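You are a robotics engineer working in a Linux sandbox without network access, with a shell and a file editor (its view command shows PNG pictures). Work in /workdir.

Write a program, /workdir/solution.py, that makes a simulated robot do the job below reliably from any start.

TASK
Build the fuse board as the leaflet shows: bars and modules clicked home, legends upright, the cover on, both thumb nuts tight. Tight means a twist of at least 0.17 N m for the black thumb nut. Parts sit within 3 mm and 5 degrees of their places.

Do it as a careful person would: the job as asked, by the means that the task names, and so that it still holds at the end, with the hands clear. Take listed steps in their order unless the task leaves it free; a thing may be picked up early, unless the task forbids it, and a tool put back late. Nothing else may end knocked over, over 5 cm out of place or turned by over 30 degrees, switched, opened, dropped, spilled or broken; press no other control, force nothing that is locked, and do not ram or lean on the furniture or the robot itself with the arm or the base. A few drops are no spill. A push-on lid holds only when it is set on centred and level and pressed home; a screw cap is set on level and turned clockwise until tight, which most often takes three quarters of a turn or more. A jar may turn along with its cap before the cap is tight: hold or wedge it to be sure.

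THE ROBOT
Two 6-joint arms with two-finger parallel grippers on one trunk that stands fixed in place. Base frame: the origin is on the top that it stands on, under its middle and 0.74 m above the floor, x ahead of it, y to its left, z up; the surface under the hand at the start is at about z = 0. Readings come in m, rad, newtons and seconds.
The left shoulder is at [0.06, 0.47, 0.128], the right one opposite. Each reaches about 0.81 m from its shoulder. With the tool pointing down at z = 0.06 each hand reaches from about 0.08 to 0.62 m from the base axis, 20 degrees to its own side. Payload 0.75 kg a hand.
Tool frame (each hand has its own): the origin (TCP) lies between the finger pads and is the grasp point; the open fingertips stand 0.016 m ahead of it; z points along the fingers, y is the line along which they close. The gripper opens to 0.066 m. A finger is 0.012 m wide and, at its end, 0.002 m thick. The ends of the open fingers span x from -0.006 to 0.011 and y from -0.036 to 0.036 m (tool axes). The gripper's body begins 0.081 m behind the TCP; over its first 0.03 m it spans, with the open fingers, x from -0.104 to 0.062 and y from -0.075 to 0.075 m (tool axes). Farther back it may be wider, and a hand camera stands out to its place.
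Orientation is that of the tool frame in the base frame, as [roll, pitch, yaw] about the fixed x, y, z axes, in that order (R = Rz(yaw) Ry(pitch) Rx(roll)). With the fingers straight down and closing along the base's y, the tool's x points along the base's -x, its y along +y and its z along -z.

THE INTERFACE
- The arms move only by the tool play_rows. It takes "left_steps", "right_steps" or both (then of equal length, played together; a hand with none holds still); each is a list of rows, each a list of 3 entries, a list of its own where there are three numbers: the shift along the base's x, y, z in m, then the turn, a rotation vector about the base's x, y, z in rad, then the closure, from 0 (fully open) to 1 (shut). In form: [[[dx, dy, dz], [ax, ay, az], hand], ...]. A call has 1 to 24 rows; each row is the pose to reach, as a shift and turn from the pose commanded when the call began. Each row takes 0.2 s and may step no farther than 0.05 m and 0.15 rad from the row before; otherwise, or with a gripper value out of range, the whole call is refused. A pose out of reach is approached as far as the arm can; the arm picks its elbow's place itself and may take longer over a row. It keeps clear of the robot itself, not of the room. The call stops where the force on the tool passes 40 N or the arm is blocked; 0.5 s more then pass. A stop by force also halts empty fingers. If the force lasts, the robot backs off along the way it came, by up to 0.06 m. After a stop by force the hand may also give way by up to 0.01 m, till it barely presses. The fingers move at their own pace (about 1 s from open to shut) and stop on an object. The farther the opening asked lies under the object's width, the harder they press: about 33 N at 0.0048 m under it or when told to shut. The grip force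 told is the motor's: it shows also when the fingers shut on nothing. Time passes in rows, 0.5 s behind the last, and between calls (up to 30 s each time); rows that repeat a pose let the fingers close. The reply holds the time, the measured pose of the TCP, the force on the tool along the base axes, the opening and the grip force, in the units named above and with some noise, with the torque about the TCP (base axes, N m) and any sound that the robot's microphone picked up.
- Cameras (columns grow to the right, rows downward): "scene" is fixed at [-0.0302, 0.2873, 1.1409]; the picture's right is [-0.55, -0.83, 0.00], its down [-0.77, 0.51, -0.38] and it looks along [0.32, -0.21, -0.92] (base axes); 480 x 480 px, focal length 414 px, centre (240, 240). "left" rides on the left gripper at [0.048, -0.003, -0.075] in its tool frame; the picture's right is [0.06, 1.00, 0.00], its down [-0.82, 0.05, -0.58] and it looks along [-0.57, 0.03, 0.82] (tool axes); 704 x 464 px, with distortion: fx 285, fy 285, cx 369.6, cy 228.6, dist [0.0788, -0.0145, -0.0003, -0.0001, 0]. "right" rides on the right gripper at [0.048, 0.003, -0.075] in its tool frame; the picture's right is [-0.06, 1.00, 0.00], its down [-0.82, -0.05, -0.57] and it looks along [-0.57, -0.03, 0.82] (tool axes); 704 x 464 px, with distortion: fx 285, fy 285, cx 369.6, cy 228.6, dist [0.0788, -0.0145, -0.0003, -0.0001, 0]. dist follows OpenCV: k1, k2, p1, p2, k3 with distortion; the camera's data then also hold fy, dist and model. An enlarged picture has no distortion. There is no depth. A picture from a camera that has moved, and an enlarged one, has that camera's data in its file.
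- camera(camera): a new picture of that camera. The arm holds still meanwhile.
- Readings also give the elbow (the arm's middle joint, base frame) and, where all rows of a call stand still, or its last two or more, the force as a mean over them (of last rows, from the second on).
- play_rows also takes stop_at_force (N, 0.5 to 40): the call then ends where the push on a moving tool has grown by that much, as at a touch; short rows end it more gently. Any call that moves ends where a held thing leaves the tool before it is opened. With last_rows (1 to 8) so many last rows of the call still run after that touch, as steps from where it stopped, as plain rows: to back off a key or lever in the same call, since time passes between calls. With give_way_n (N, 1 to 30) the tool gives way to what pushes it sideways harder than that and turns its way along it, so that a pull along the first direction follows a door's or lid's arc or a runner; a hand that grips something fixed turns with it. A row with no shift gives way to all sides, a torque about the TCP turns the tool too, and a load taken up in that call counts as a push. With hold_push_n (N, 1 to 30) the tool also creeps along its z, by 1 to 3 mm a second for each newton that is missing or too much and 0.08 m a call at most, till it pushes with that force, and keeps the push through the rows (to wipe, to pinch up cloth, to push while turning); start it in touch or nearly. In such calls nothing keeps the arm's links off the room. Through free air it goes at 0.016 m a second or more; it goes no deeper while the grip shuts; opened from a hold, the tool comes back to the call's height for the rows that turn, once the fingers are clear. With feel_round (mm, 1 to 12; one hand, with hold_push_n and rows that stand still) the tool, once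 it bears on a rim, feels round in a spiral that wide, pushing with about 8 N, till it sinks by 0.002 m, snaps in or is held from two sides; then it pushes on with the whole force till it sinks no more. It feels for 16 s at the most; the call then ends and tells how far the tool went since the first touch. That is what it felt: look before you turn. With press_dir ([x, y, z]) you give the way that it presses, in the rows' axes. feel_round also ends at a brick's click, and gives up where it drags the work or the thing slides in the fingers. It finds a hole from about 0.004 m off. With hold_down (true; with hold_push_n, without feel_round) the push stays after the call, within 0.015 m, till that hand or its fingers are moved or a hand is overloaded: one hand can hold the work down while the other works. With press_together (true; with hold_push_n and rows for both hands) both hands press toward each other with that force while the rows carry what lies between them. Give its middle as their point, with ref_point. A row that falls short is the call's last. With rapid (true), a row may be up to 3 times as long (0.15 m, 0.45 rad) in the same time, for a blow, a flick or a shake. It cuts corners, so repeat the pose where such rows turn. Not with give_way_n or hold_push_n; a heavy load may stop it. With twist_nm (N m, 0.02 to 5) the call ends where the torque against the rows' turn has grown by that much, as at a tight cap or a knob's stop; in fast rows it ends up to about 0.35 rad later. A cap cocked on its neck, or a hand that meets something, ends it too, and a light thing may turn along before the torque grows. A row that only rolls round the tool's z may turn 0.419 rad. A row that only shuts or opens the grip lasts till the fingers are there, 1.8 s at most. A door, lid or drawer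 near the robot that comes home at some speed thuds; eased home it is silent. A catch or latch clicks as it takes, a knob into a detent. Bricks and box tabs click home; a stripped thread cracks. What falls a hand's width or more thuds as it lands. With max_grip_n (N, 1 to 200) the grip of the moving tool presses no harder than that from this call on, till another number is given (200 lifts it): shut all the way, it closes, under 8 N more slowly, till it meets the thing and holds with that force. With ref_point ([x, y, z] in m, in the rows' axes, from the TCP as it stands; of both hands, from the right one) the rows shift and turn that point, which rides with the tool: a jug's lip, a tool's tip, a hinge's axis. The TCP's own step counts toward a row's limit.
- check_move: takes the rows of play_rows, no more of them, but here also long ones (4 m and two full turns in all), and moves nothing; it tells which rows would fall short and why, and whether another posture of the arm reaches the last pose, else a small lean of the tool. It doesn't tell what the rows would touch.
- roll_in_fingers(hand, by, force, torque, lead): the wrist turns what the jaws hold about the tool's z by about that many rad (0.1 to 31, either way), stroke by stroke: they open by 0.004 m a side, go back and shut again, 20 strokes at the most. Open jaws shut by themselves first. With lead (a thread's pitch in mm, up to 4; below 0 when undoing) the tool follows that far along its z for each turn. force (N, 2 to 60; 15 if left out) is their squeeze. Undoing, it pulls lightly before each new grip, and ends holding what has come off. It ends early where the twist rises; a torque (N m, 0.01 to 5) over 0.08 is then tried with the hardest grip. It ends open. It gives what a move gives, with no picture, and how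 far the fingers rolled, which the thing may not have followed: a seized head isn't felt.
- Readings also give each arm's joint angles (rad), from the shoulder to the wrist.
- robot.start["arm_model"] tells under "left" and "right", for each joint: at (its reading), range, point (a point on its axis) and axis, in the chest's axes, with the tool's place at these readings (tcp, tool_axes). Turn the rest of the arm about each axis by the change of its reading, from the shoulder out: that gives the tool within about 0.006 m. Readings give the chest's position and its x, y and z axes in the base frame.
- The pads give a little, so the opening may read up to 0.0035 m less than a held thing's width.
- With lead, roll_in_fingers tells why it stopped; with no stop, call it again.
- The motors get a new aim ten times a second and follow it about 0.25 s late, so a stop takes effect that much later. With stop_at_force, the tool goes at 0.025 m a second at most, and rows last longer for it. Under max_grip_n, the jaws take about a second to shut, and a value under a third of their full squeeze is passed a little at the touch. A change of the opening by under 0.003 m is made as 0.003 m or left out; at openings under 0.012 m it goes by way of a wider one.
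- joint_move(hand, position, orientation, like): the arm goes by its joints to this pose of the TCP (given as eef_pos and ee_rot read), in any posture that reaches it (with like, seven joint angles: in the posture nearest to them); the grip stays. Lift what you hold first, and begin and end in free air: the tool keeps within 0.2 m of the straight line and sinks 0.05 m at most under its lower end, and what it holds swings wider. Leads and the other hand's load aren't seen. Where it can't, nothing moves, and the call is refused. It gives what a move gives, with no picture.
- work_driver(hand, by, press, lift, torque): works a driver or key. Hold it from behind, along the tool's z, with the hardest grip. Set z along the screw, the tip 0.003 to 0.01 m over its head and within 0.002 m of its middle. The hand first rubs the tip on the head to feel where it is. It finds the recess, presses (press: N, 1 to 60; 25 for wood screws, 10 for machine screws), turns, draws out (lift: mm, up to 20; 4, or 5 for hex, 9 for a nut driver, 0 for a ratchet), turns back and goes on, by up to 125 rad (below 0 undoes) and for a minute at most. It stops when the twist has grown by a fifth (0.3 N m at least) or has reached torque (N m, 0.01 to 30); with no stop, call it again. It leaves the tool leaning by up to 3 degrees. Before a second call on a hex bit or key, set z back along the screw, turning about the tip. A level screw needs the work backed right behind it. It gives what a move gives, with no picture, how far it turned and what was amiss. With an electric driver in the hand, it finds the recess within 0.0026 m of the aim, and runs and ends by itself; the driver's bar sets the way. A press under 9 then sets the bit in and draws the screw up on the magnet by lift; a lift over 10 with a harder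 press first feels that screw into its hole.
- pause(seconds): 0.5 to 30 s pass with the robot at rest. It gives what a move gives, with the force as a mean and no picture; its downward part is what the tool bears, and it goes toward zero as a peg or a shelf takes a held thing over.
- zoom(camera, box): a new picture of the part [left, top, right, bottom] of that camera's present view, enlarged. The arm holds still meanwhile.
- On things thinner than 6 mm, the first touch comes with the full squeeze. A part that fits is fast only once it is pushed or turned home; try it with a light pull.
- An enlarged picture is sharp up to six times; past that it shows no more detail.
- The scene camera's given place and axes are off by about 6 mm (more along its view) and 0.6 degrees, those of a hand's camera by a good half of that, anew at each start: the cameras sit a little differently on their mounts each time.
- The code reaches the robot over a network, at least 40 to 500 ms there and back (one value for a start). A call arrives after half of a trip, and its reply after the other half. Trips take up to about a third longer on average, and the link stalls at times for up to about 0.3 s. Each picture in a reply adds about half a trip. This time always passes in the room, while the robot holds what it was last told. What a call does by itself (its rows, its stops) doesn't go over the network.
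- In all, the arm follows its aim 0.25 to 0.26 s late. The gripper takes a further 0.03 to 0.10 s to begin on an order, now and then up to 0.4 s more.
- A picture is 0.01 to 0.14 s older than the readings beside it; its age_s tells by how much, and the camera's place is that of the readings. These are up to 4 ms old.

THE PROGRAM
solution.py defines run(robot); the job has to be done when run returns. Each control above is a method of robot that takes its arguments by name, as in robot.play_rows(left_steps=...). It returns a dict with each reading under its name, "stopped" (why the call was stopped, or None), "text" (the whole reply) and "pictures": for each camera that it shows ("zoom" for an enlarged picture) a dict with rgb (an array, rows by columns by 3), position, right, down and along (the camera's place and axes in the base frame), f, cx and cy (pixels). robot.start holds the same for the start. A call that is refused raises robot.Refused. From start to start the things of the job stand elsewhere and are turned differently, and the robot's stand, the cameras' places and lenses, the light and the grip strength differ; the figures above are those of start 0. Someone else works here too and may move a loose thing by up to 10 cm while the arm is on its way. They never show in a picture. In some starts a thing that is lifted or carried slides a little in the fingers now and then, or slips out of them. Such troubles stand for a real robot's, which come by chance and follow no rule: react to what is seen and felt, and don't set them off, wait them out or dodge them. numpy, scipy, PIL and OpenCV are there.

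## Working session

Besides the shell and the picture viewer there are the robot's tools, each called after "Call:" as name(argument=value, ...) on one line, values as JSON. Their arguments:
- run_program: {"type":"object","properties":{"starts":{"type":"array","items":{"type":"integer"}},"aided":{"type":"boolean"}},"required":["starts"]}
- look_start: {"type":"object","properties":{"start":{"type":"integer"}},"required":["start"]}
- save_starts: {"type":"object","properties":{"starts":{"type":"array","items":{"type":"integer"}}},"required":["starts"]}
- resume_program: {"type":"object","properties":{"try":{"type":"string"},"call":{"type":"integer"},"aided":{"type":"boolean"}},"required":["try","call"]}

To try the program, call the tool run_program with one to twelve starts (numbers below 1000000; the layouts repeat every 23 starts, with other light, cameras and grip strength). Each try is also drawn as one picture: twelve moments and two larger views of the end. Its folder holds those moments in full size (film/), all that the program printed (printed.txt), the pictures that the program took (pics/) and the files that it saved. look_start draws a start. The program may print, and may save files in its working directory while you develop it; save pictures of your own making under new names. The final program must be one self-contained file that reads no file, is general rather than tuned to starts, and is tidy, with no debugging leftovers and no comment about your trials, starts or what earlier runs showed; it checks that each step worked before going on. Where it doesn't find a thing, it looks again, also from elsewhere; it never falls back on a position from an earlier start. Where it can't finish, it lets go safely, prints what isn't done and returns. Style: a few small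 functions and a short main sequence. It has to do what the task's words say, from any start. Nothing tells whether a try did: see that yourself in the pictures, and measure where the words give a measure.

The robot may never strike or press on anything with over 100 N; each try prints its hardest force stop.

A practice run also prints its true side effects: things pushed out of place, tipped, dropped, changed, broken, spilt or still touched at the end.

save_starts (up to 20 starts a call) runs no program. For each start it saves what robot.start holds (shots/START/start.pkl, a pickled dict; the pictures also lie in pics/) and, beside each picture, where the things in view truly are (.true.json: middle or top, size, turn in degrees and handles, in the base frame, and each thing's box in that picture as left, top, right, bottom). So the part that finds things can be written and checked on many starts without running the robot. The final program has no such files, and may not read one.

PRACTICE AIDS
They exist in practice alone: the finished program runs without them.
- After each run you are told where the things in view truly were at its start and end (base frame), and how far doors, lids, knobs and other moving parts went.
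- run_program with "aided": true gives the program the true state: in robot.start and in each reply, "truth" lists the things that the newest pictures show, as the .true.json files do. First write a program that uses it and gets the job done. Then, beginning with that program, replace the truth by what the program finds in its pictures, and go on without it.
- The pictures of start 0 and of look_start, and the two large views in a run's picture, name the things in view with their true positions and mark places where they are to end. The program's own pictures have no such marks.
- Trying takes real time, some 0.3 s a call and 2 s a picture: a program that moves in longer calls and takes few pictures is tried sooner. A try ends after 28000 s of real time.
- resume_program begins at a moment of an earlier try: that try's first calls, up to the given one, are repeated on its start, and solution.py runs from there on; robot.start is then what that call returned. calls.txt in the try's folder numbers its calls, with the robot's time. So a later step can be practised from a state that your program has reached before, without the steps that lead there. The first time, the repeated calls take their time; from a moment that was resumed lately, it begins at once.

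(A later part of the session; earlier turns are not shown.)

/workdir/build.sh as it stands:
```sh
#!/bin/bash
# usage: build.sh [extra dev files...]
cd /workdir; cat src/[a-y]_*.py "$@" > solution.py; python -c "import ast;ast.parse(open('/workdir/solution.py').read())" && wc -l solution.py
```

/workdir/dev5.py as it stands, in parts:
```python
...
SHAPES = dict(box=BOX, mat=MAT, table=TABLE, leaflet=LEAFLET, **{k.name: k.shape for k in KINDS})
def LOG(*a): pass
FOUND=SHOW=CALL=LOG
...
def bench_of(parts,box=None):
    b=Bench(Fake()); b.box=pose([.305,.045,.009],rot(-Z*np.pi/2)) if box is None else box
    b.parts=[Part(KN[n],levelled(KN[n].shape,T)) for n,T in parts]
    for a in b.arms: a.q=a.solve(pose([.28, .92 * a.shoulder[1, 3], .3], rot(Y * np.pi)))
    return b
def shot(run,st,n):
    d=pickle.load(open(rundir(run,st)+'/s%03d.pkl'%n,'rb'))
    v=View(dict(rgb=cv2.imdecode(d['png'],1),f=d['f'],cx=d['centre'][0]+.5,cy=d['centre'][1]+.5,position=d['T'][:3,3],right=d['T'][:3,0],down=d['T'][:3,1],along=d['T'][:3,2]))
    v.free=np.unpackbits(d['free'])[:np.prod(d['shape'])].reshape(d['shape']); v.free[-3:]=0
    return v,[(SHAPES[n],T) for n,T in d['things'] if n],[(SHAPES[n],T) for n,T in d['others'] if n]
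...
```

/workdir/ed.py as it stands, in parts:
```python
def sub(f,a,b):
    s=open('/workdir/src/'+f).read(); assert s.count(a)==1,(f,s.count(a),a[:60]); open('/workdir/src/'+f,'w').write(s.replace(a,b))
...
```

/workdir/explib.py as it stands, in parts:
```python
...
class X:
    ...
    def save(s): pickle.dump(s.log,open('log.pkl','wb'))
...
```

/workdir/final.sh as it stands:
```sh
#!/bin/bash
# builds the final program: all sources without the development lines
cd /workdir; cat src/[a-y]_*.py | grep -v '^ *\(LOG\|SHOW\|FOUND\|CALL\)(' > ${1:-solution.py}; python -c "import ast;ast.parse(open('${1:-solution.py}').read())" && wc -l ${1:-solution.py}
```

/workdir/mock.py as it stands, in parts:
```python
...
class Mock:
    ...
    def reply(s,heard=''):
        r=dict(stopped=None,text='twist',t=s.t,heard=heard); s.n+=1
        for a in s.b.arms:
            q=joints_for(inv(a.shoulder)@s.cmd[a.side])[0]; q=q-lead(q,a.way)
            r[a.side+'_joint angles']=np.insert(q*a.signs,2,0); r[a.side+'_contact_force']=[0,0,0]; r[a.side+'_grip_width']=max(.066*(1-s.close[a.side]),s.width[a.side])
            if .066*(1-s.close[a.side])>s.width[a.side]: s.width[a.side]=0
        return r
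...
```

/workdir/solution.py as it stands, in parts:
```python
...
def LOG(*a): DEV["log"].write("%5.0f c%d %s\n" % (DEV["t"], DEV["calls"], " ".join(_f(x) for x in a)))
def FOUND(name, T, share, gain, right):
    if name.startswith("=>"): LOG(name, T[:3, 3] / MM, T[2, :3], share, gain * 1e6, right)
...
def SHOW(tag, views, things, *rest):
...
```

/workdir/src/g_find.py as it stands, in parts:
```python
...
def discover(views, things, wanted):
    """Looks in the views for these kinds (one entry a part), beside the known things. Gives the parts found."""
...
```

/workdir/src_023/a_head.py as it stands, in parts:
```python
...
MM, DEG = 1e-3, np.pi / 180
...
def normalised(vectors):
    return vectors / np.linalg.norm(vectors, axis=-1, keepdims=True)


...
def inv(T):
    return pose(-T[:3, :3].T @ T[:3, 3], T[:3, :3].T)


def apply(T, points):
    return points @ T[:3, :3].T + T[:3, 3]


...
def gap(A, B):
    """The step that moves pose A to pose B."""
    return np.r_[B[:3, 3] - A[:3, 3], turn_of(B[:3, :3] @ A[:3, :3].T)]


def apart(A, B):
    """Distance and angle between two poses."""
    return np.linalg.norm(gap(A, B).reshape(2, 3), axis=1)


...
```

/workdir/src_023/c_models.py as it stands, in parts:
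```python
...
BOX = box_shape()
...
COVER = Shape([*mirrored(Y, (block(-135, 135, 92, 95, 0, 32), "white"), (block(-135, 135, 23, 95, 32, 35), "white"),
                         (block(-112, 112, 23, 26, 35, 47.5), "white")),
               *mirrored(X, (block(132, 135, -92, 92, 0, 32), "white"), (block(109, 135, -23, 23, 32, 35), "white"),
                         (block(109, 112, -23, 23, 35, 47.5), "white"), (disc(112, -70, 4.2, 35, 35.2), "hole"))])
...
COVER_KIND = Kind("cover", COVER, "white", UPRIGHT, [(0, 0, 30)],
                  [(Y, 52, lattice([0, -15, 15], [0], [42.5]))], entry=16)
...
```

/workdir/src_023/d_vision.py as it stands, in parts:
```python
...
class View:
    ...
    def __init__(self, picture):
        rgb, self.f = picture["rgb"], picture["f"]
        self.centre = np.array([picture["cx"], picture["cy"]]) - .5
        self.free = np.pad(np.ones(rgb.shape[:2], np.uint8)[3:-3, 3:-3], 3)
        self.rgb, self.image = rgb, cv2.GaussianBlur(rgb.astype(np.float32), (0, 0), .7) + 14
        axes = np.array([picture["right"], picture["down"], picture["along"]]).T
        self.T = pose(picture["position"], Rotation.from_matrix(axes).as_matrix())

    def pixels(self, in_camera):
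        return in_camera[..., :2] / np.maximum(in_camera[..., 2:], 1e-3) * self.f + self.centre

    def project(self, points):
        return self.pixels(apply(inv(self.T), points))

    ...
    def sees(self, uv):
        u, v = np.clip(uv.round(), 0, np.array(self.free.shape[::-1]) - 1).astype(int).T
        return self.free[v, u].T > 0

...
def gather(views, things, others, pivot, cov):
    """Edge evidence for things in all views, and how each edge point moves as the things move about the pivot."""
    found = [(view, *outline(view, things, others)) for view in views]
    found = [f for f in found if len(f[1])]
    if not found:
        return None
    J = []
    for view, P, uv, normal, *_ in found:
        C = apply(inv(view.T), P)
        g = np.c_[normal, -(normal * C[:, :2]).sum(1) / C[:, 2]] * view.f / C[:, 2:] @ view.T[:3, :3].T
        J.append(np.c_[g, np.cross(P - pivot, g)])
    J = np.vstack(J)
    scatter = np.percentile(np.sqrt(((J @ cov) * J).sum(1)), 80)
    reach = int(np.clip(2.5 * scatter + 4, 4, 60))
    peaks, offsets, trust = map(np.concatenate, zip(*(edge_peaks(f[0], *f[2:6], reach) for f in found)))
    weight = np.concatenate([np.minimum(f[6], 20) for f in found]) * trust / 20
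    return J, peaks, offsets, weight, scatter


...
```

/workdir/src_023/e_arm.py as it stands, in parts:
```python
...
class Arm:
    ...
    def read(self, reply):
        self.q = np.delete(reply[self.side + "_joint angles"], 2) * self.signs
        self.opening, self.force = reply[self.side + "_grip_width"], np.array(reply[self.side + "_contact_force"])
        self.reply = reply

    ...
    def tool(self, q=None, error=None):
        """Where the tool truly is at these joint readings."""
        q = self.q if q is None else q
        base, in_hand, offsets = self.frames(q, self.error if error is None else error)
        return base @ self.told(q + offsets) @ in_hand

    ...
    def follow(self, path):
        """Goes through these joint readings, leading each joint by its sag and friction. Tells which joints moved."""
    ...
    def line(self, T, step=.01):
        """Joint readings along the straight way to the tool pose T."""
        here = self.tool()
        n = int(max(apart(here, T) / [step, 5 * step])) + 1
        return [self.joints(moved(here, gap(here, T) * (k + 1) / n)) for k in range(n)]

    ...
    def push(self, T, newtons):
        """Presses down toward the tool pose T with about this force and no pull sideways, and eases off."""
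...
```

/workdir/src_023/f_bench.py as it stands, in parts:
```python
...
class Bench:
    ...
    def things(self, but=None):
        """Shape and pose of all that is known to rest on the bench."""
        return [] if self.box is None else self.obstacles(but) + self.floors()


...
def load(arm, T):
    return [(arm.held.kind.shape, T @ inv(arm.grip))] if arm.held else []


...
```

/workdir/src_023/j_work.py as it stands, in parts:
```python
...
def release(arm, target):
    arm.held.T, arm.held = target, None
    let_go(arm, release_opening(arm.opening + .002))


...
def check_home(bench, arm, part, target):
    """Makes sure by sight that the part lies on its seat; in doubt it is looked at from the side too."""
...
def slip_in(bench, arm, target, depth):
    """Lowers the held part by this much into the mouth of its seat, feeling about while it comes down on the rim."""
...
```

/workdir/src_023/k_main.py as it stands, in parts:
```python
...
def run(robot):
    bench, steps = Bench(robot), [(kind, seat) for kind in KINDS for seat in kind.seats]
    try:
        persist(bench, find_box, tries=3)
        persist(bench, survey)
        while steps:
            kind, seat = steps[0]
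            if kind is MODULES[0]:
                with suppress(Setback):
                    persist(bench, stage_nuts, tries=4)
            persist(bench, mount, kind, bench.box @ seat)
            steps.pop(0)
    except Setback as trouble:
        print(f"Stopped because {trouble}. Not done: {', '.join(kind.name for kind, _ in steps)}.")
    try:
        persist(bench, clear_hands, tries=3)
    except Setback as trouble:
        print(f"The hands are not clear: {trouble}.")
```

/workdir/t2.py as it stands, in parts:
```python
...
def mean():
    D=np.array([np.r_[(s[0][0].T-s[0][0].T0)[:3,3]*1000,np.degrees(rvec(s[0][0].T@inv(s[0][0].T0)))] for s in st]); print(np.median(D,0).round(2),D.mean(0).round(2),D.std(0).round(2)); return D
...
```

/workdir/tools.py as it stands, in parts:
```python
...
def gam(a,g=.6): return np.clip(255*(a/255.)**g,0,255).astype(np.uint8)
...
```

```bash
cd /workdir && cat > t85.py <<'EOF'
from dev5 import *
import dev5,re
for d in sorted(glob.glob('runs/02[123]_start*'))[int(sys.argv[1])::2]:
    run,st=int(d[5:8]),int(d.split('start')[1]); log=open(d+'/log.txt').read()
    s=re.findall(r'#(\d+) search',log)
    if not s: continue
    s=int(s[0]); S=[shot(run,st,n) for n in range(s-11,s+1)]; box=S[0][1][0][1]
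    old=[T for sh,T in S[0][1] if sh is COVER]
    Q=[]; dev5.FOUND=lambda name,T,share,gain,right: name.startswith('=>') and Q.append((round(share,2),round(right,2)))
    b=bench_of([],box); f=discover([x[0] for x in S],b.things(),[COVER_KIND])
    print(run,st,Q,(apart(f[0].T,old[0])/[MM,DEG]).round(1) if f and old else (len(f),len(old)),flush=True)
EOF
export OMP_NUM_THREADS=1; python t85.py 0 > v/p1.txt & python t85.py 1 > v/p2.txt; wait; cat v/p1.txt v/p2.txt | sed 's/np.float[0-9]*//g'
```

```text
21 30 [((0.57), (0.98))] [0. 0.]
21 32 [((0.58), (0.94))] [0. 0.]
21 36 [((0.59), (0.97))] [0. 0.]
21 38 [((0.63), (0.98))] [0. 0.]
21 40 [((0.41), (0.96))] [2.7 0.1]
22 32 [((0.62), (0.96))] [0. 0.]
22 44 [((0.62), (0.97))] [0. 0.]
22 49 [((0.59), (0.98))] [0. 0.]
22 57 [((0.57), (0.97))] [0. 0.]
23 46 [((0.61), (0.97))] [0. 0.]
23 48 [((0.59), (0.98))] [0. 0.]
23 52 [((0.57), (0.97))] [0. 0.]
23 54 [((0.51), (0.97))] [0. 0.]
23 65 [((0.61), (0.98))] [0. 0.]
21 31 [((0.47), (0.93))] [0. 0.]
21 33 [((0.58), (0.93))] [0.1 0. ]
21 35 [((0.58), (0.96))] [0.1 0. ]
21 37 [((0.56), (0.97))] [0.1 0. ]
21 39 [((0.45), (0.88))] [0.6 0.1]
21 41 [((0.62), (0.98))] [0. 0.]
22 33 [((0.59), (0.94))] [0. 0.]
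22 43 [((0.61), (0.96))] [0. 0.]
22 51 [((0.58), (0.98))] [0. 0.]
22 58 [((0.56), (0.98))] [0.1 0. ]
23 47 [((0.57), (0.97))] [0. 0.]
23 50 [((0.62), (0.98))] [0. 0.]
23 53 [((0.6), (0.98))] [0. 0.]
23 55 [((0.62), (0.97))] [0. 0.]
23 68 [((0.59), (0.97))] [0. 0.]
```

```bash
cd /workdir && ./final.sh && cat > t86.py <<'EOF'
import ast,re,collections
src=open('solution.py').read(); tree=ast.parse(src)
loads=collections.Counter(n.id for n in ast.walk(tree) if isinstance(n,ast.Name) and isinstance(n.ctx,ast.Load))
attrs=collections.Counter(n.attr for n in ast.walk(tree) if isinstance(n,ast.Attribute) and isinstance(n.ctx,ast.Load))
for n in ast.walk(tree):
    if isinstance(n,(ast.FunctionDef,ast.ClassDef)) and not loads[n.name] and not attrs[n.name] and not n.name.startswith('__'): print('unused def',n.name)
    if isinstance(n,ast.Attribute) and isinstance(n.ctx,ast.Store) and not attrs[n.attr]: print('unused attr',n.attr,n.lineno)
    if isinstance(n,(ast.Import,ast.ImportFrom)):
        for a in n.names:
            if not loads[a.asname or a.name]: print('unused import',a.name)
    if isinstance(n,ast.FunctionDef):
        st={x.id for x in ast.walk(n) if isinstance(x,ast.Name) and isinstance(x.ctx,ast.Store)}|{a.arg for a in n.args.args}
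        ld={x.id for x in ast.walk(n) if isinstance(x,ast.Name) and isinstance(x.ctx,ast.Load)}
        if st-ld-{'_','self'}: print('unused local',n.name,st-ld-{'_','self'})
for n in tree.body:
    if isinstance(n,ast.Assign):
        for x in ast.walk(n):
            if isinstance(x,ast.Name) and isinstance(x.ctx,ast.Store) and not loads[x.id]: print('unused global',x.id)
import builtins
defined={x.id for x in ast.walk(tree) if isinstance(x,ast.Name) and isinstance(x.ctx,ast.Store)}|{x.name for x in ast.walk(tree) if isinstance(x,(ast.FunctionDef,ast.ClassDef,ast.ExceptHandler))}|{x.arg for x in ast.walk(tree) if isinstance(x,ast.arg)}|{a.asname or a.name for n in ast.walk(tree) if isinstance(n,(ast.Import,ast.ImportFrom)) for a in n.names}
print('undefined',set(loads)-defined-set(dir(builtins)))
L=sorted(((n.end_lineno-n.lineno+1,n.name) for n in ast.walk(tree) if isinstance(n,ast.FunctionDef)),reverse=True); print(len(L),L[:6])
print('long',[i+1 for i,l in enumerate(src.split('\n')) if len(l)>120]); print(re.findall(r'open\(|pickle|LOG|SHOW|FOUND|truth|time\.|print\(',src))
EOF
python t86.py; grep -n "#" solution.py | cut -c1-140
```

```text
1951 solution.py
unused local gather {'uv'}
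unused def run
unused local later {'arm'}
unused attr rgb 322
undefined set()
194 [(29, 'route'), (28, 'fetch'), (26, '__init__'), (24, 'click_in'), (23, 'best_step'), (22, 'outline')]
long []
['time.', 'print(', 'print(']
24:# ---------------------------------------------------------------- poses
77:# ---------------------------------------------------------------- models
79:# Colours as logarithms against the box's white: brightness, red over blue, green over both.
308:# The leaflet's order.
313:# ---------------------------------------------------------------- vision
466:# ---------------------------------------------------------------- arms
473:# How large an arm's errors may be.
474:ARM_ERRORS = np.r_[[.035] * 6,                          # the joints' offsets
475:                   .002, .002,                          # sag of shoulder and elbow under load
476:                   [2 * MM] * 3, [.5 * DEG] * 3,        # the tool on its flange
477:                   .03, .03, .004, .06,                 # the base's place and heading
478:                   [.6 * MM] * 3, [.15 * DEG] * 3]      # what is left, and changes with the posture
681:# ---------------------------------------------------------------- the bench, and ways through it
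683:MAT_TOP, CRUISE = .009, .105    # the height of the mat, and that at which things are carried
684:MIDDLE = np.array([.3, .03])    # the middle of what both arms reach
813:# ---------------------------------------------------------------- finding things
1130:# ---------------------------------------------------------------- looking
1362:# ---------------------------------------------------------------- planning
1589:# ---------------------------------------------------------------- handling
1591:NUT_TORQUE = .3     # N m; at least .17 is asked for
```

```bash
cd /workdir && grep -h "REPLY" runs/02[123]_start*/log.txt | sed 's/^ *[0-9]* c[0-9]* //' | sed 's/[0-9.-]\+/N/g' | cut -c1-110 | sort | uniq -c | sort -rn | head -20; grep -l "crack" runs/*/log.txt; ls runs | head -8; ls runs/001_start0 runs/001_start0/pics runs/002_start0/pics| head -70
```

```text
    334 REPLY play_rows None snap 
    147 REPLY roll_in_fingers None  fingers rolled: N | strokes: N
     59 REPLY roll_in_fingers the twist at the wrist rose to the torque asked for  fingers rolled: N | strokes: N | st
     58 REPLY play_rows stopped in row N (left hand): the force on the tool passed its limit at N N (the readings are 
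     47 REPLY play_rows stopped in row N (right hand): the force on the tool passed its limit at N N (the readings are
     12 REPLY play_rows stopped in row N (right hand): the held thing left the tool; the commanded pose is now the mea
      8 REPLY roll_in_fingers the grip shut on nothing  fingers rolled: N | strokes: N | stopped: the grip shut on not
      8 REPLY play_rows stopped in row N (left hand): the held thing left the tool; the commanded pose is now the meas
      2 REPLY roll_in_fingers it turns too hard, or the strokes slip, at about N N m  fingers rolled: N | strokes: N |
      2 REPLY play_rows None pop 
      1 REPLY roll_in_fingers the force on the tool passed its limit at N N (the readings are from after the stop); th
      1 REPLY play_rows None  right hand out of reach, approached as far as the arm can: row N (row N: the arm is stre
      1 REPLY joint_move stopped (right hand): the force on the tool passed its limit at N N (the readings are from af
      1 REPLY joint_move stopped (left hand): the held thing left the tool; the commanded pose is now the measured one
003_start0
004_start13
005_start20
006_start13
007_start13
008_start13
009_start13
010_start0ls: cannot access 'runs/001_start0': No such file or directory
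ls: cannot access 'runs/001_start0/pics': No such file or directory
ls: cannot access 'runs/002_start0/pics': No such file or directory
```

```bash
cd /workdir && ls runs | tr '\n' ' ' | cut -c1-600; echo; ls start0 start0/pics; ls runs/003_start0/pics | head -40; grep -n "right_way_round" src/g_find.py; wc -l solution.py
```

```text
003_start0 004_start13 005_start20 006_start13 007_start13 008_start13 009_start13 010_start0 010_start17 010_start4 011_start1 011_start13 011_start2 011_start20 011_start5 011_start9 012_start17 012_start3 012_start6 013_start10 013_start7 013_start8 014_start7 014_start8 015_start11 015_start12 015_start14 015_start15 015_start16 015_start18 015_start19 015_start21 015_start22 016_start7 016_start8 017_start0 017_start2 017_start20 017_start7 018_start0 018_start2 018_start20 018_start7 019_start0 019_start1 019_start2 019_start20 019_start3 019_start4 019_start5 019_start6 020_start5 021_s

start0:
pics

start0/pics:
000_left.json
000_left.png
000_right.json
000_right.png
000_scene.json
000_scene.png
227:def right_way_round(views, T):
250:        return right_way_round(views, T), share
1951 solution.pyls: cannot access 'runs/003_start0/pics': No such file or directory
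```

```bash
cd /workdir && ls runs/003_start0 | head -50 | tr '\n' ' '; echo; ls runs/004_start13 | head -50 | tr '\n' ' '; echo; ls shots | tr '\n' ' '; echo; ls shots/0 shots/0/pics; grep -il "leaflet" t*.py e*.py exp*.py | tr '\n' ' '
```

```text
calls.txt film.png printed.txt solution.py 
calls.txt film.png log.pkl printed.txt solution.py 
0 1 10 11 12 13 14 15 16 17 18 19 2 20 21 22 3 4 5 6 7 8 9 
shots/0:
pics
start.pkl

shots/0/pics:
000_left.json
000_left.png
000_left.true.json
000_right.json
000_right.png
000_right.true.json
000_scene.json
000_scene.png
000_scene.true.json
t28.py 
```

```bash
cd /workdir && for d in runs/023_start*; do echo -n "$d snaps per step: "; awk '/=====/{if(n!="")printf "%s:%d ",n,c; n=$4; c=0} /snap/{c++} END{print ""}' $d/log.txt; done; grep -h "pop\|shut on nothing\|too hard" runs/02[23]_start*/log.txt | cut -c1-170 | head -20
```

```text
runs/023_start46 snaps per step: 0:0 1:0 2:0 3:0 4:1 5:1 6:0 7:1 8:1 9:1 10:1 11:1 12:1 13:1 14:1 15:1 16:1 17:0 18:0 
runs/023_start47 snaps per step: 0:0 1:0 2:0 3:0 4:1 5:1 6:0 7:1 8:1 9:1 10:2 11:1 12:1 13:1 14:1 15:1 16:1 17:0 18:0 
runs/023_start48 snaps per step: 0:0 1:0 2:0 3:0 4:1 5:1 6:0 7:1 8:1 9:1 10:1 11:1 12:1 13:1 14:1 15:1 16:1 17:0 18:0 
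runs/023_start50 snaps per step: 0:0 1:0 2:0 3:0 4:1 5:1 6:0 7:1 8:1 9:1 10:1 11:1 12:1 13:1 14:1 15:1 16:1 17:0 18:0 
runs/023_start52 snaps per step: 0:0 1:0 2:0 3:0 4:1 5:1 6:0 7:1 8:1 9:1 10:1 11:1 12:1 13:1 14:1 15:1 16:1 17:0 18:0 
runs/023_start53 snaps per step: 0:0 1:0 2:0 3:0 4:1 5:1 6:0 7:1 8:1 9:1 10:1 11:1 12:1 13:1 14:1 15:1 16:1 17:0 18:0 
runs/023_start54 snaps per step: 0:0 1:0 2:0 3:0 4:1 5:1 6:0 7:1 8:1 9:1 10:1 11:1 12:1 13:1 14:1 15:1 16:1 17:0 18:0 
runs/023_start55 snaps per step: 0:0 1:0 2:0 3:0 4:1 5:1 6:0 7:1 8:1 9:1 10:1 11:1 12:1 13:1 14:1 15:1 16:1 17:0 18:0 
runs/023_start65 snaps per step: 0:0 1:0 2:0 3:0 4:1 5:1 6:0 7:1 8:1 9:1 10:1 11:1 12:1 13:1 14:1 15:1 16:1 17:0 18:0 
runs/023_start68 snaps per step: 0:0 1:0 2:0 3:0 4:1 5:1 6:0 7:1 8:1 9:1 10:1 11:1 12:1 13:1 14:1 15:1 16:1 17:0 18:0 
 1778 c598 REPLY roll_in_fingers the grip shut on nothing  fingers rolled: 9.425 | strokes: 4 | stopped: the grip shut on nothing
  720 c334 REPLY play_rows None pop 
 1169 c542 REPLY roll_in_fingers the grip shut on nothing  fingers rolled: 2.618 | strokes: 2 | stopped: the grip shut on nothing
 1490 c592 REPLY roll_in_fingers the grip shut on nothing  fingers rolled: 9.652 | strokes: 5 | stopped: the grip shut on nothing
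 1568 c600 REPLY roll_in_fingers the grip shut on nothing  fingers rolled: 5.253 | strokes: 4 | stopped: the grip shut on nothing
 1438 c558 REPLY roll_in_fingers it turns too hard, or the strokes slip, at about 0.26 N m  fingers rolled: 8.43 | strokes: 5 | stopped: it turns too hard, or the strokes
 1830 c580 REPLY roll_in_fingers the grip shut on nothing  fingers rolled: 1.798 | strokes: 3 | stopped: the grip shut on nothing
```

```bash
cd /workdir && cat tools.py | head -30; python - <<'EOF'
from dev5 import *
best=[]
for d in sorted(glob.glob('runs/023_start*')):
    run,st=23,int(d.split('start')[1])
    for n in range(1,20):
        v,th,ot=shot(run,st,n); box=[T for s,T in th if s is BOX]
        if not box: continue
        P=apply(box[0],np.array([[x,220+t*138,-9+t*265] for x in np.linspace(-205,205,15) for t in np.linspace(.05,.95,10)])*MM)
        ok=v.sees(v.project(P))&((P-v.T[:3,3])@v.T[:3,2]>.02)
        best.append((round(ok.mean(),2),st,n))
print(sorted(best)[::-1][:12])
EOF
```

```text
import pickle, json, numpy as np, cv2
from PIL import Image
def start(n): return pickle.load(open(f'/workdir/shots/{n}/start.pkl','rb'))
def grid(ims, cols, path, scale=1):
    h=max(i.shape[0] for i in ims); w=max(i.shape[1] for i in ims)
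    rows=(len(ims)+cols-1)//cols
    G=np.zeros((rows*h,cols*w,3),np.uint8)
    for k,i in enumerate(ims):
        if i.ndim==2: i=np.dstack([i]*3)
        G[k//cols*h:k//cols*h+i.shape[0],k%cols*w:k%cols*w+i.shape[1]]=i
    if scale!=1: G=cv2.resize(G,None,fx=scale,fy=scale,interpolation=cv2.INTER_AREA if scale<1 else cv2.INTER_CUBIC)
    Image.fromarray(G).save(path)
import glob
def im(p): return np.array(Image.open(p).convert('RGB'))
def rd(n): return sorted(glob.glob(f'/workdir/runs/{n:03d}_*'))[0]
def pics(n): return sorted(glob.glob(rd(n)+'/pics/*.png'))
from scipy.spatial.transform import Rotation as Rot
def load(n):
    """list of (name, pic dict with rgb, state) of the pictures a run took"""
    L=pickle.load(open(rd(n)+'/log.pkl','rb'))
    P=[p for p in pics(n) if not p.split('/')[-1].startswith('000')]
    out=[];i=0
    for l in L:
        for c,d in l['pics'].items():
            p=P[i]; i+=1; assert c in p,(c,p)
            d=dict(d); d['rgb']=im(p); d['id']=int(p.split('/')[-1][:3]); d['cam']=l['args'].get('camera'); d['kind']=c; d['state']=l['state']; d['n']=l['n']; out.append(d)
    return out
def gam(a,g=.6): return np.clip(255*(a/255.)**g,0,255).astype(np.uint8)
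def lab(a,t):
    a=np.ascontiguousarray(a); cv2.putText(a,str(t),(5,25),0,.8,(255,255,0),2); return a
[(np.float64(0.53), 50, 13), (np.float64(0.53), 46, 13), (np.float64(0.51), 52, 13), (np.float64(0.49), 68, 13), (np.float64(0.49), 65, 13), (np.float64(0.49), 55, 13), (np.float64(0.49), 53, 13), (np.float64(0.47), 48, 13), (np.float64(0.46), 54, 13), (np.float64(0.46), 47, 13), (np.float64(0.45), 65, 7), (np.float64(0.45), 54, 7)]
```

```bash
cd /workdir && python - <<'EOF'
from dev5 import *
W,H=1500,1060
u,t=np.meshgrid(np.linspace(-212,212,W),np.linspace(1,0,H))
P0=np.c_[u.ravel(),220+t.ravel()*138,-9+t.ravel()*265]*MM
out=np.zeros((H,W,3),np.uint8); q=np.zeros((H,W))
for st in (50,):
  for n in range(1,190):
    try: v,th,ot=shot(23,st,n)
    except Exception: break
    box=[T for s,T in th+ot if s is BOX]
    if not box: continue
    P=apply(box[0],P0); C=apply(inv(v.T),P); uv=v.pixels(C)
    nrm=box[0][:3,:3]@normalised(np.array([0,-265,138.]))
    res=v.f/np.linalg.norm(C,axis=1)*np.sqrt(abs(normalised(v.T[:3,3]-P)@nrm))*(v.sees(uv)&(C[:,2]>.02))
    if n>19: continue
    res=res.reshape(H,W); img=cv2.remap(v.rgb,uv[:,0].reshape(H,W).astype(np.float32),uv[:,1].reshape(H,W).astype(np.float32),cv2.INTER_CUBIC)
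    m=res>q; out[m]=img[m]; q[m]=res[m]
Image.fromarray(gam(out,.8)).save('v/a.png')
EOF
find runs/00* runs/010* -name "*zoom*.png" | head; find . -maxdepth 2 -name "*.png" | grep -v "runs/\|shots/" | head
```

```text
./v/a.png
./v/b.png
```

View /workdir/v/a.png

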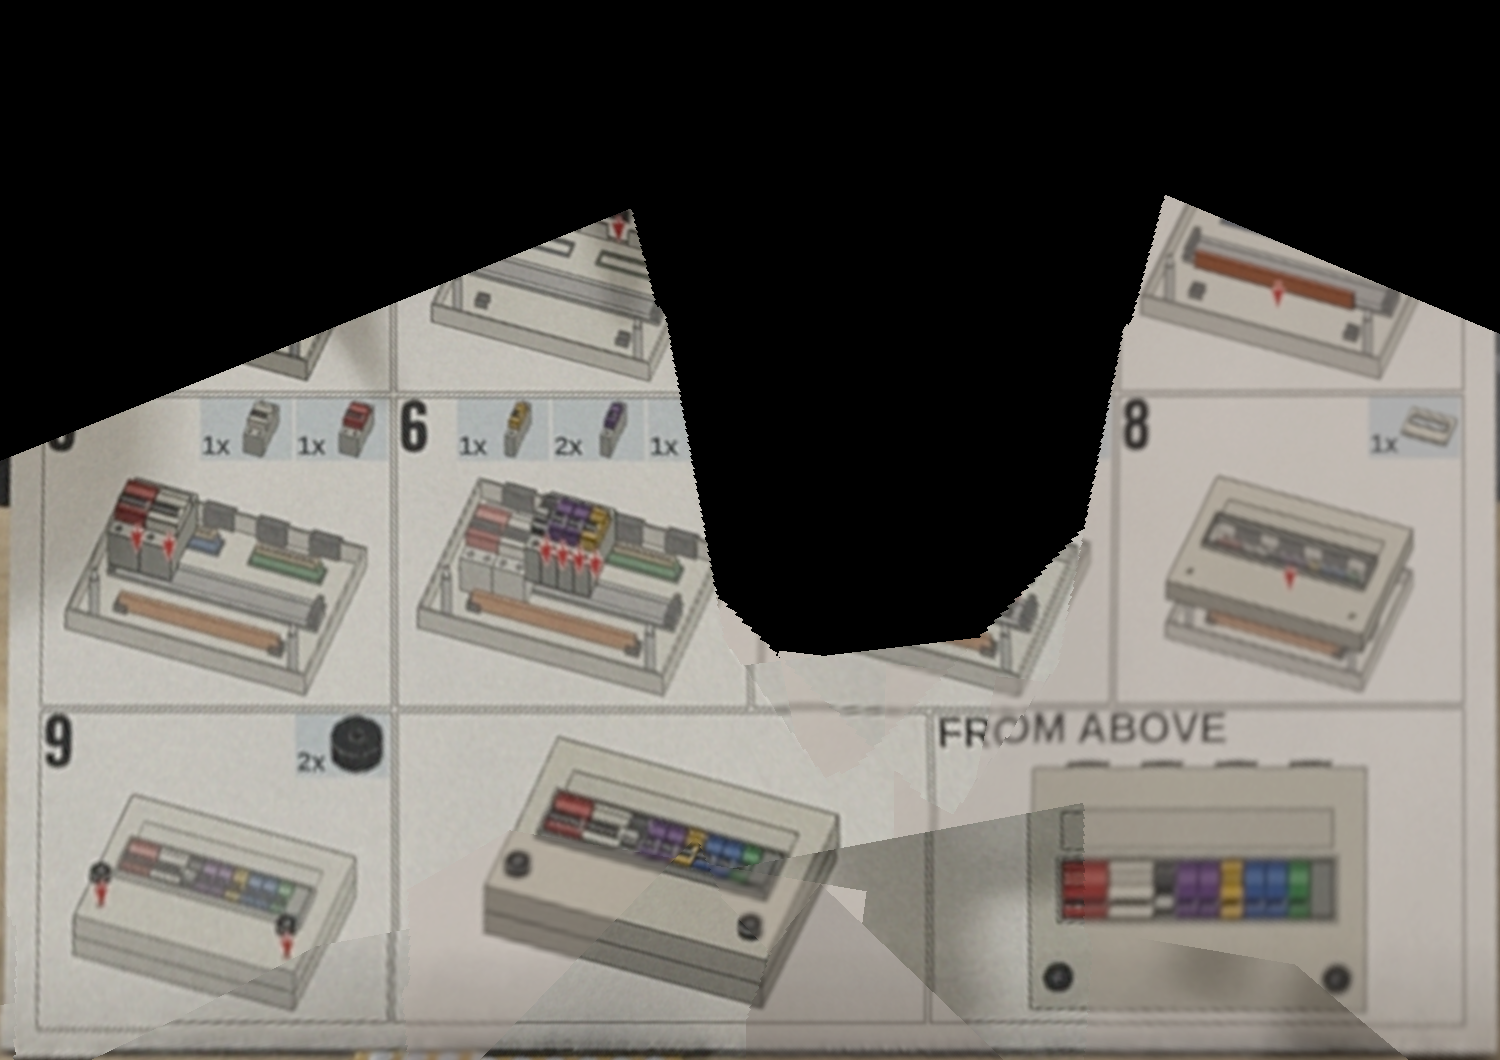

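```bash
cd /workdir && grep -n " 4[89][0-9]\.[0-9]" runs/023_start48/calls.txt | cut -c1-120 | head -20; head -3 runs/023_start48/calls.txt | cut -c1-200; python -c "
import pickle; print(pickle.load(open('runs/023_start48/st06.pkl','rb'))['t'])"
cat > x_hard.py <<'EOF'
def slide_home(bench, arm, target):
    part = arm.held
    slip_in(bench, arm, target, .012)
    arm.follow(arm.line(target @ arm.grip, .003))
    arm.clicked = False
    for newtons in (10, 20, 31, 40, 48, 55):
        arm.push(target @ arm.grip, newtons)
        print("pushed", newtons, (gap(target, arm.tool() @ inv(arm.grip)) / U).round(1), arm.clicked, arm.reply.get("heard"))
    release(arm, target)
    check_home(bench, arm, part, target)
TODO = [6]
EOF
./build.sh x_dev.py x_main1.py x_hard.py
```

```text
260:260 480.5 s play_rows
261:261 480.7 s zoom
262:262 481.9 s play_rows
263:263 483.4 s play_rows
264:264 485.9 s play_rows
265:265 486.9 s play_rows
266:266 487.8 s play_rows
267:267 488.9 s play_rows
268:268 490.6 s play_rows
269:269 495.5 s play_rows
270:270 498.4 s play_rows
271:271 498.6 s zoom
1 1.4 s joint_move
2 3.1 s play_rows
3 4.0 s joint_move
490.6
2082 solution.py
```

Call:
resume_program(try="023_start48", call=268)

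```text
start 48: the program ran to its end; ended at 684 s after 108 calls; force stops 3, the hardest at 43 N; side effects: none; picture: runs/024_start48/film.png
truly, at the start (base frame, m): slide-in grommet middle [0.419, 0.402, 0.021], turned 90.0 degrees; slide-in grommet middle [0.485, 0.427, 0.021], turned 127.0 degrees; slide-in grommet middle [0.433, 0.271, 0.021], turned 92.0 degrees; slide-in grommet middle [0.475, 0.247, 0.021], turned -90.0 degrees; orange busbar middle [0.527, -0.303, 0.02], turned -166.0 degrees; fuse board cover middle [0.305, 0.345, 0.033], turned -90.0 degrees; blue neutral bar middle [0.442, 0.151, 0.016], turned 90.0 degrees; green earth bar middle [0.441, 0.047, 0.016], turned -79.0 degrees; red main switch middle [0.135, -0.184, 0.022], turned -178.0 degrees; white trip switch middle [0.37, -0.155, 0.047], turned -90.0 degrees; black breaker middle [0.37, -0.318, 0.047], turned -90.0 degrees; purple breaker middle [0.245, -0.22, 0.047], turned -90.0 degrees; purple breaker middle [0.37, -0.367, 0.047], turned -90.0 degrees; yellow breaker middle [0.245, -0.318, 0.047], turned -90.0 degrees; blue breaker middle [0.37, -0.269, 0.047], turned -90.0 degrees; blue breaker middle [0.245, -0.367, 0.047], turned -90.0 degrees
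truly, at the end (base frame, m): slide-in grommet middle [0.398, 0.072, 0.026], turned -90.0 degrees; slide-in grommet middle [0.398, 0.132, 0.026], turned 89.0 degrees; slide-in grommet middle [0.398, 0.011, 0.026], turned 90.0 degrees; slide-in grommet middle [0.399, -0.049, 0.026], turned -90.0 degrees; orange busbar middle [0.262, 0.041, 0.025], turned -90.0 degrees; fuse board cover middle [0.305, 0.345, 0.033], turned -90.0 degrees; blue neutral bar middle [0.365, 0.099, 0.025], turned -90.0 degrees; green earth bar middle [0.366, -0.017, 0.025], turned -90.0 degrees; red main switch middle [0.135, -0.184, 0.022], turned -178.0 degrees; white trip switch middle [0.37, -0.155, 0.047], turned -90.0 degrees; black breaker middle [0.37, -0.318, 0.047], turned -90.0 degrees; purple breaker middle [0.245, -0.22, 0.047], turned -90.0 degrees; purple breaker middle [0.37, -0.367, 0.047], turned -90.0 degrees; yellow breaker middle [0.245, -0.318, 0.047], turned -90.0 degrees; blue breaker middle [0.37, -0.269, 0.047], turned -90.0 degrees; blue breaker middle [0.245, -0.367, 0.047], turned -90.0 degrees
pushed 10 [ 0.2 -0.9  3.  -0.3 -0.2 -0.3] False None
pushed 20 [-0.2 -1.1  3.  -0.3 -0.1 -0.3] False None
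pushed 31 [ 0.1 -1.4  3.  -0.4 -0.3 -0.2] False None
pushed 40 [-0.3 -0.4  2.5 -0.2 -0.2 -0.3] False None
pushed 48 [-0.5  0.   2.9 -0.2 -0.2 -0.2] False None
pushed 55 [-0.4 -0.2  1.9 -0.2 -0.2 -0.2] False None
+ 969
```

```bash
cd /workdir && cat > e4.py <<'EOF'
from ed import *
sub('d_vision.py', '''        self.rgb, self.image = rgb, cv2.GaussianBlur(rgb.astype(np.float32), (0, 0), .7) + 14
''', '''        self.image = cv2.GaussianBlur(rgb.astype(np.float32), (0, 0), .7) + 14
        KEEP(self, rgb)
''')
sub('d_vision.py', "for view, P, uv, normal, *_ in found:", "for view, P, _, normal, *_ in found:")
sub('k_main.py', '''            steps.pop(0)
''', '''            steps.pop(0)
        print("The fuse board is built.")
''')
for f in ('x_dev.py','dev5.py'):
    s=open(f).read(); s=s.replace("def LOG(","def KEEP(v, rgb): v.rgb = rgb\ndef LOG(",1); open(f,'w').write(s)
s=open('final.sh').read().replace("CALL\\)","CALL\\|KEEP\\)"); open('final.sh','w').write(s)
EOF
python e4.py; head -5 mock.py | cut -c1-160; OMP_NUM_THREADS=1 timeout 500 python mock.py 0 | tail -1; ./final.sh && python t86.py && tail -32 solution.py && cp solution.py final_025.py && cp -r src src_025
```

```text
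from dev5 import *
import dev5
class Mock:
    class Refused(Exception): pass
    def __init__(s,b):
0 sim 660 s, 377 calls, cpu 22
1952 solution.py
unused def run
unused local later {'arm'}
undefined set()
194 [(29, 'route'), (28, 'fetch'), (26, '__init__'), (24, 'click_in'), (23, 'best_step'), (22, 'outline')]
long []
['time.', 'print(', 'print(', 'print(']
    board.parts = [Part(kind, bench.box @ seat) for kind in KINDS[:-1] for seat in kind.seats] + nuts
    for nut, seat in zip(nuts, NUT_KIND.seats):
        later = Planner(board, nut, bench.box @ seat)
        if not later.directly(nut.T):
            move_aside(Planner(bench, nut, later.seat), later.directly)


def clear_hands(bench):
    for arm in bench.arms:
        free_hand(bench, arm)
        park(bench, arm)


def run(robot):
    bench, steps = Bench(robot), [(kind, seat) for kind in KINDS for seat in kind.seats]
    try:
        persist(bench, find_box, tries=3)
        persist(bench, survey)
        while steps:
            kind, seat = steps[0]
            if kind is MODULES[0]:
                with suppress(Setback):
                    persist(bench, stage_nuts, tries=4)
            persist(bench, mount, kind, bench.box @ seat)
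            steps.pop(0)
        print("The fuse board is built.")
    except Setback as trouble:
        print(f"Stopped because {trouble}. Not done: {', '.join(kind.name for kind, _ in steps)}.")
    try:
        persist(bench, clear_hands, tries=3)
    except Setback as trouble:
        print(f"The hands are not clear: {trouble}.")
```

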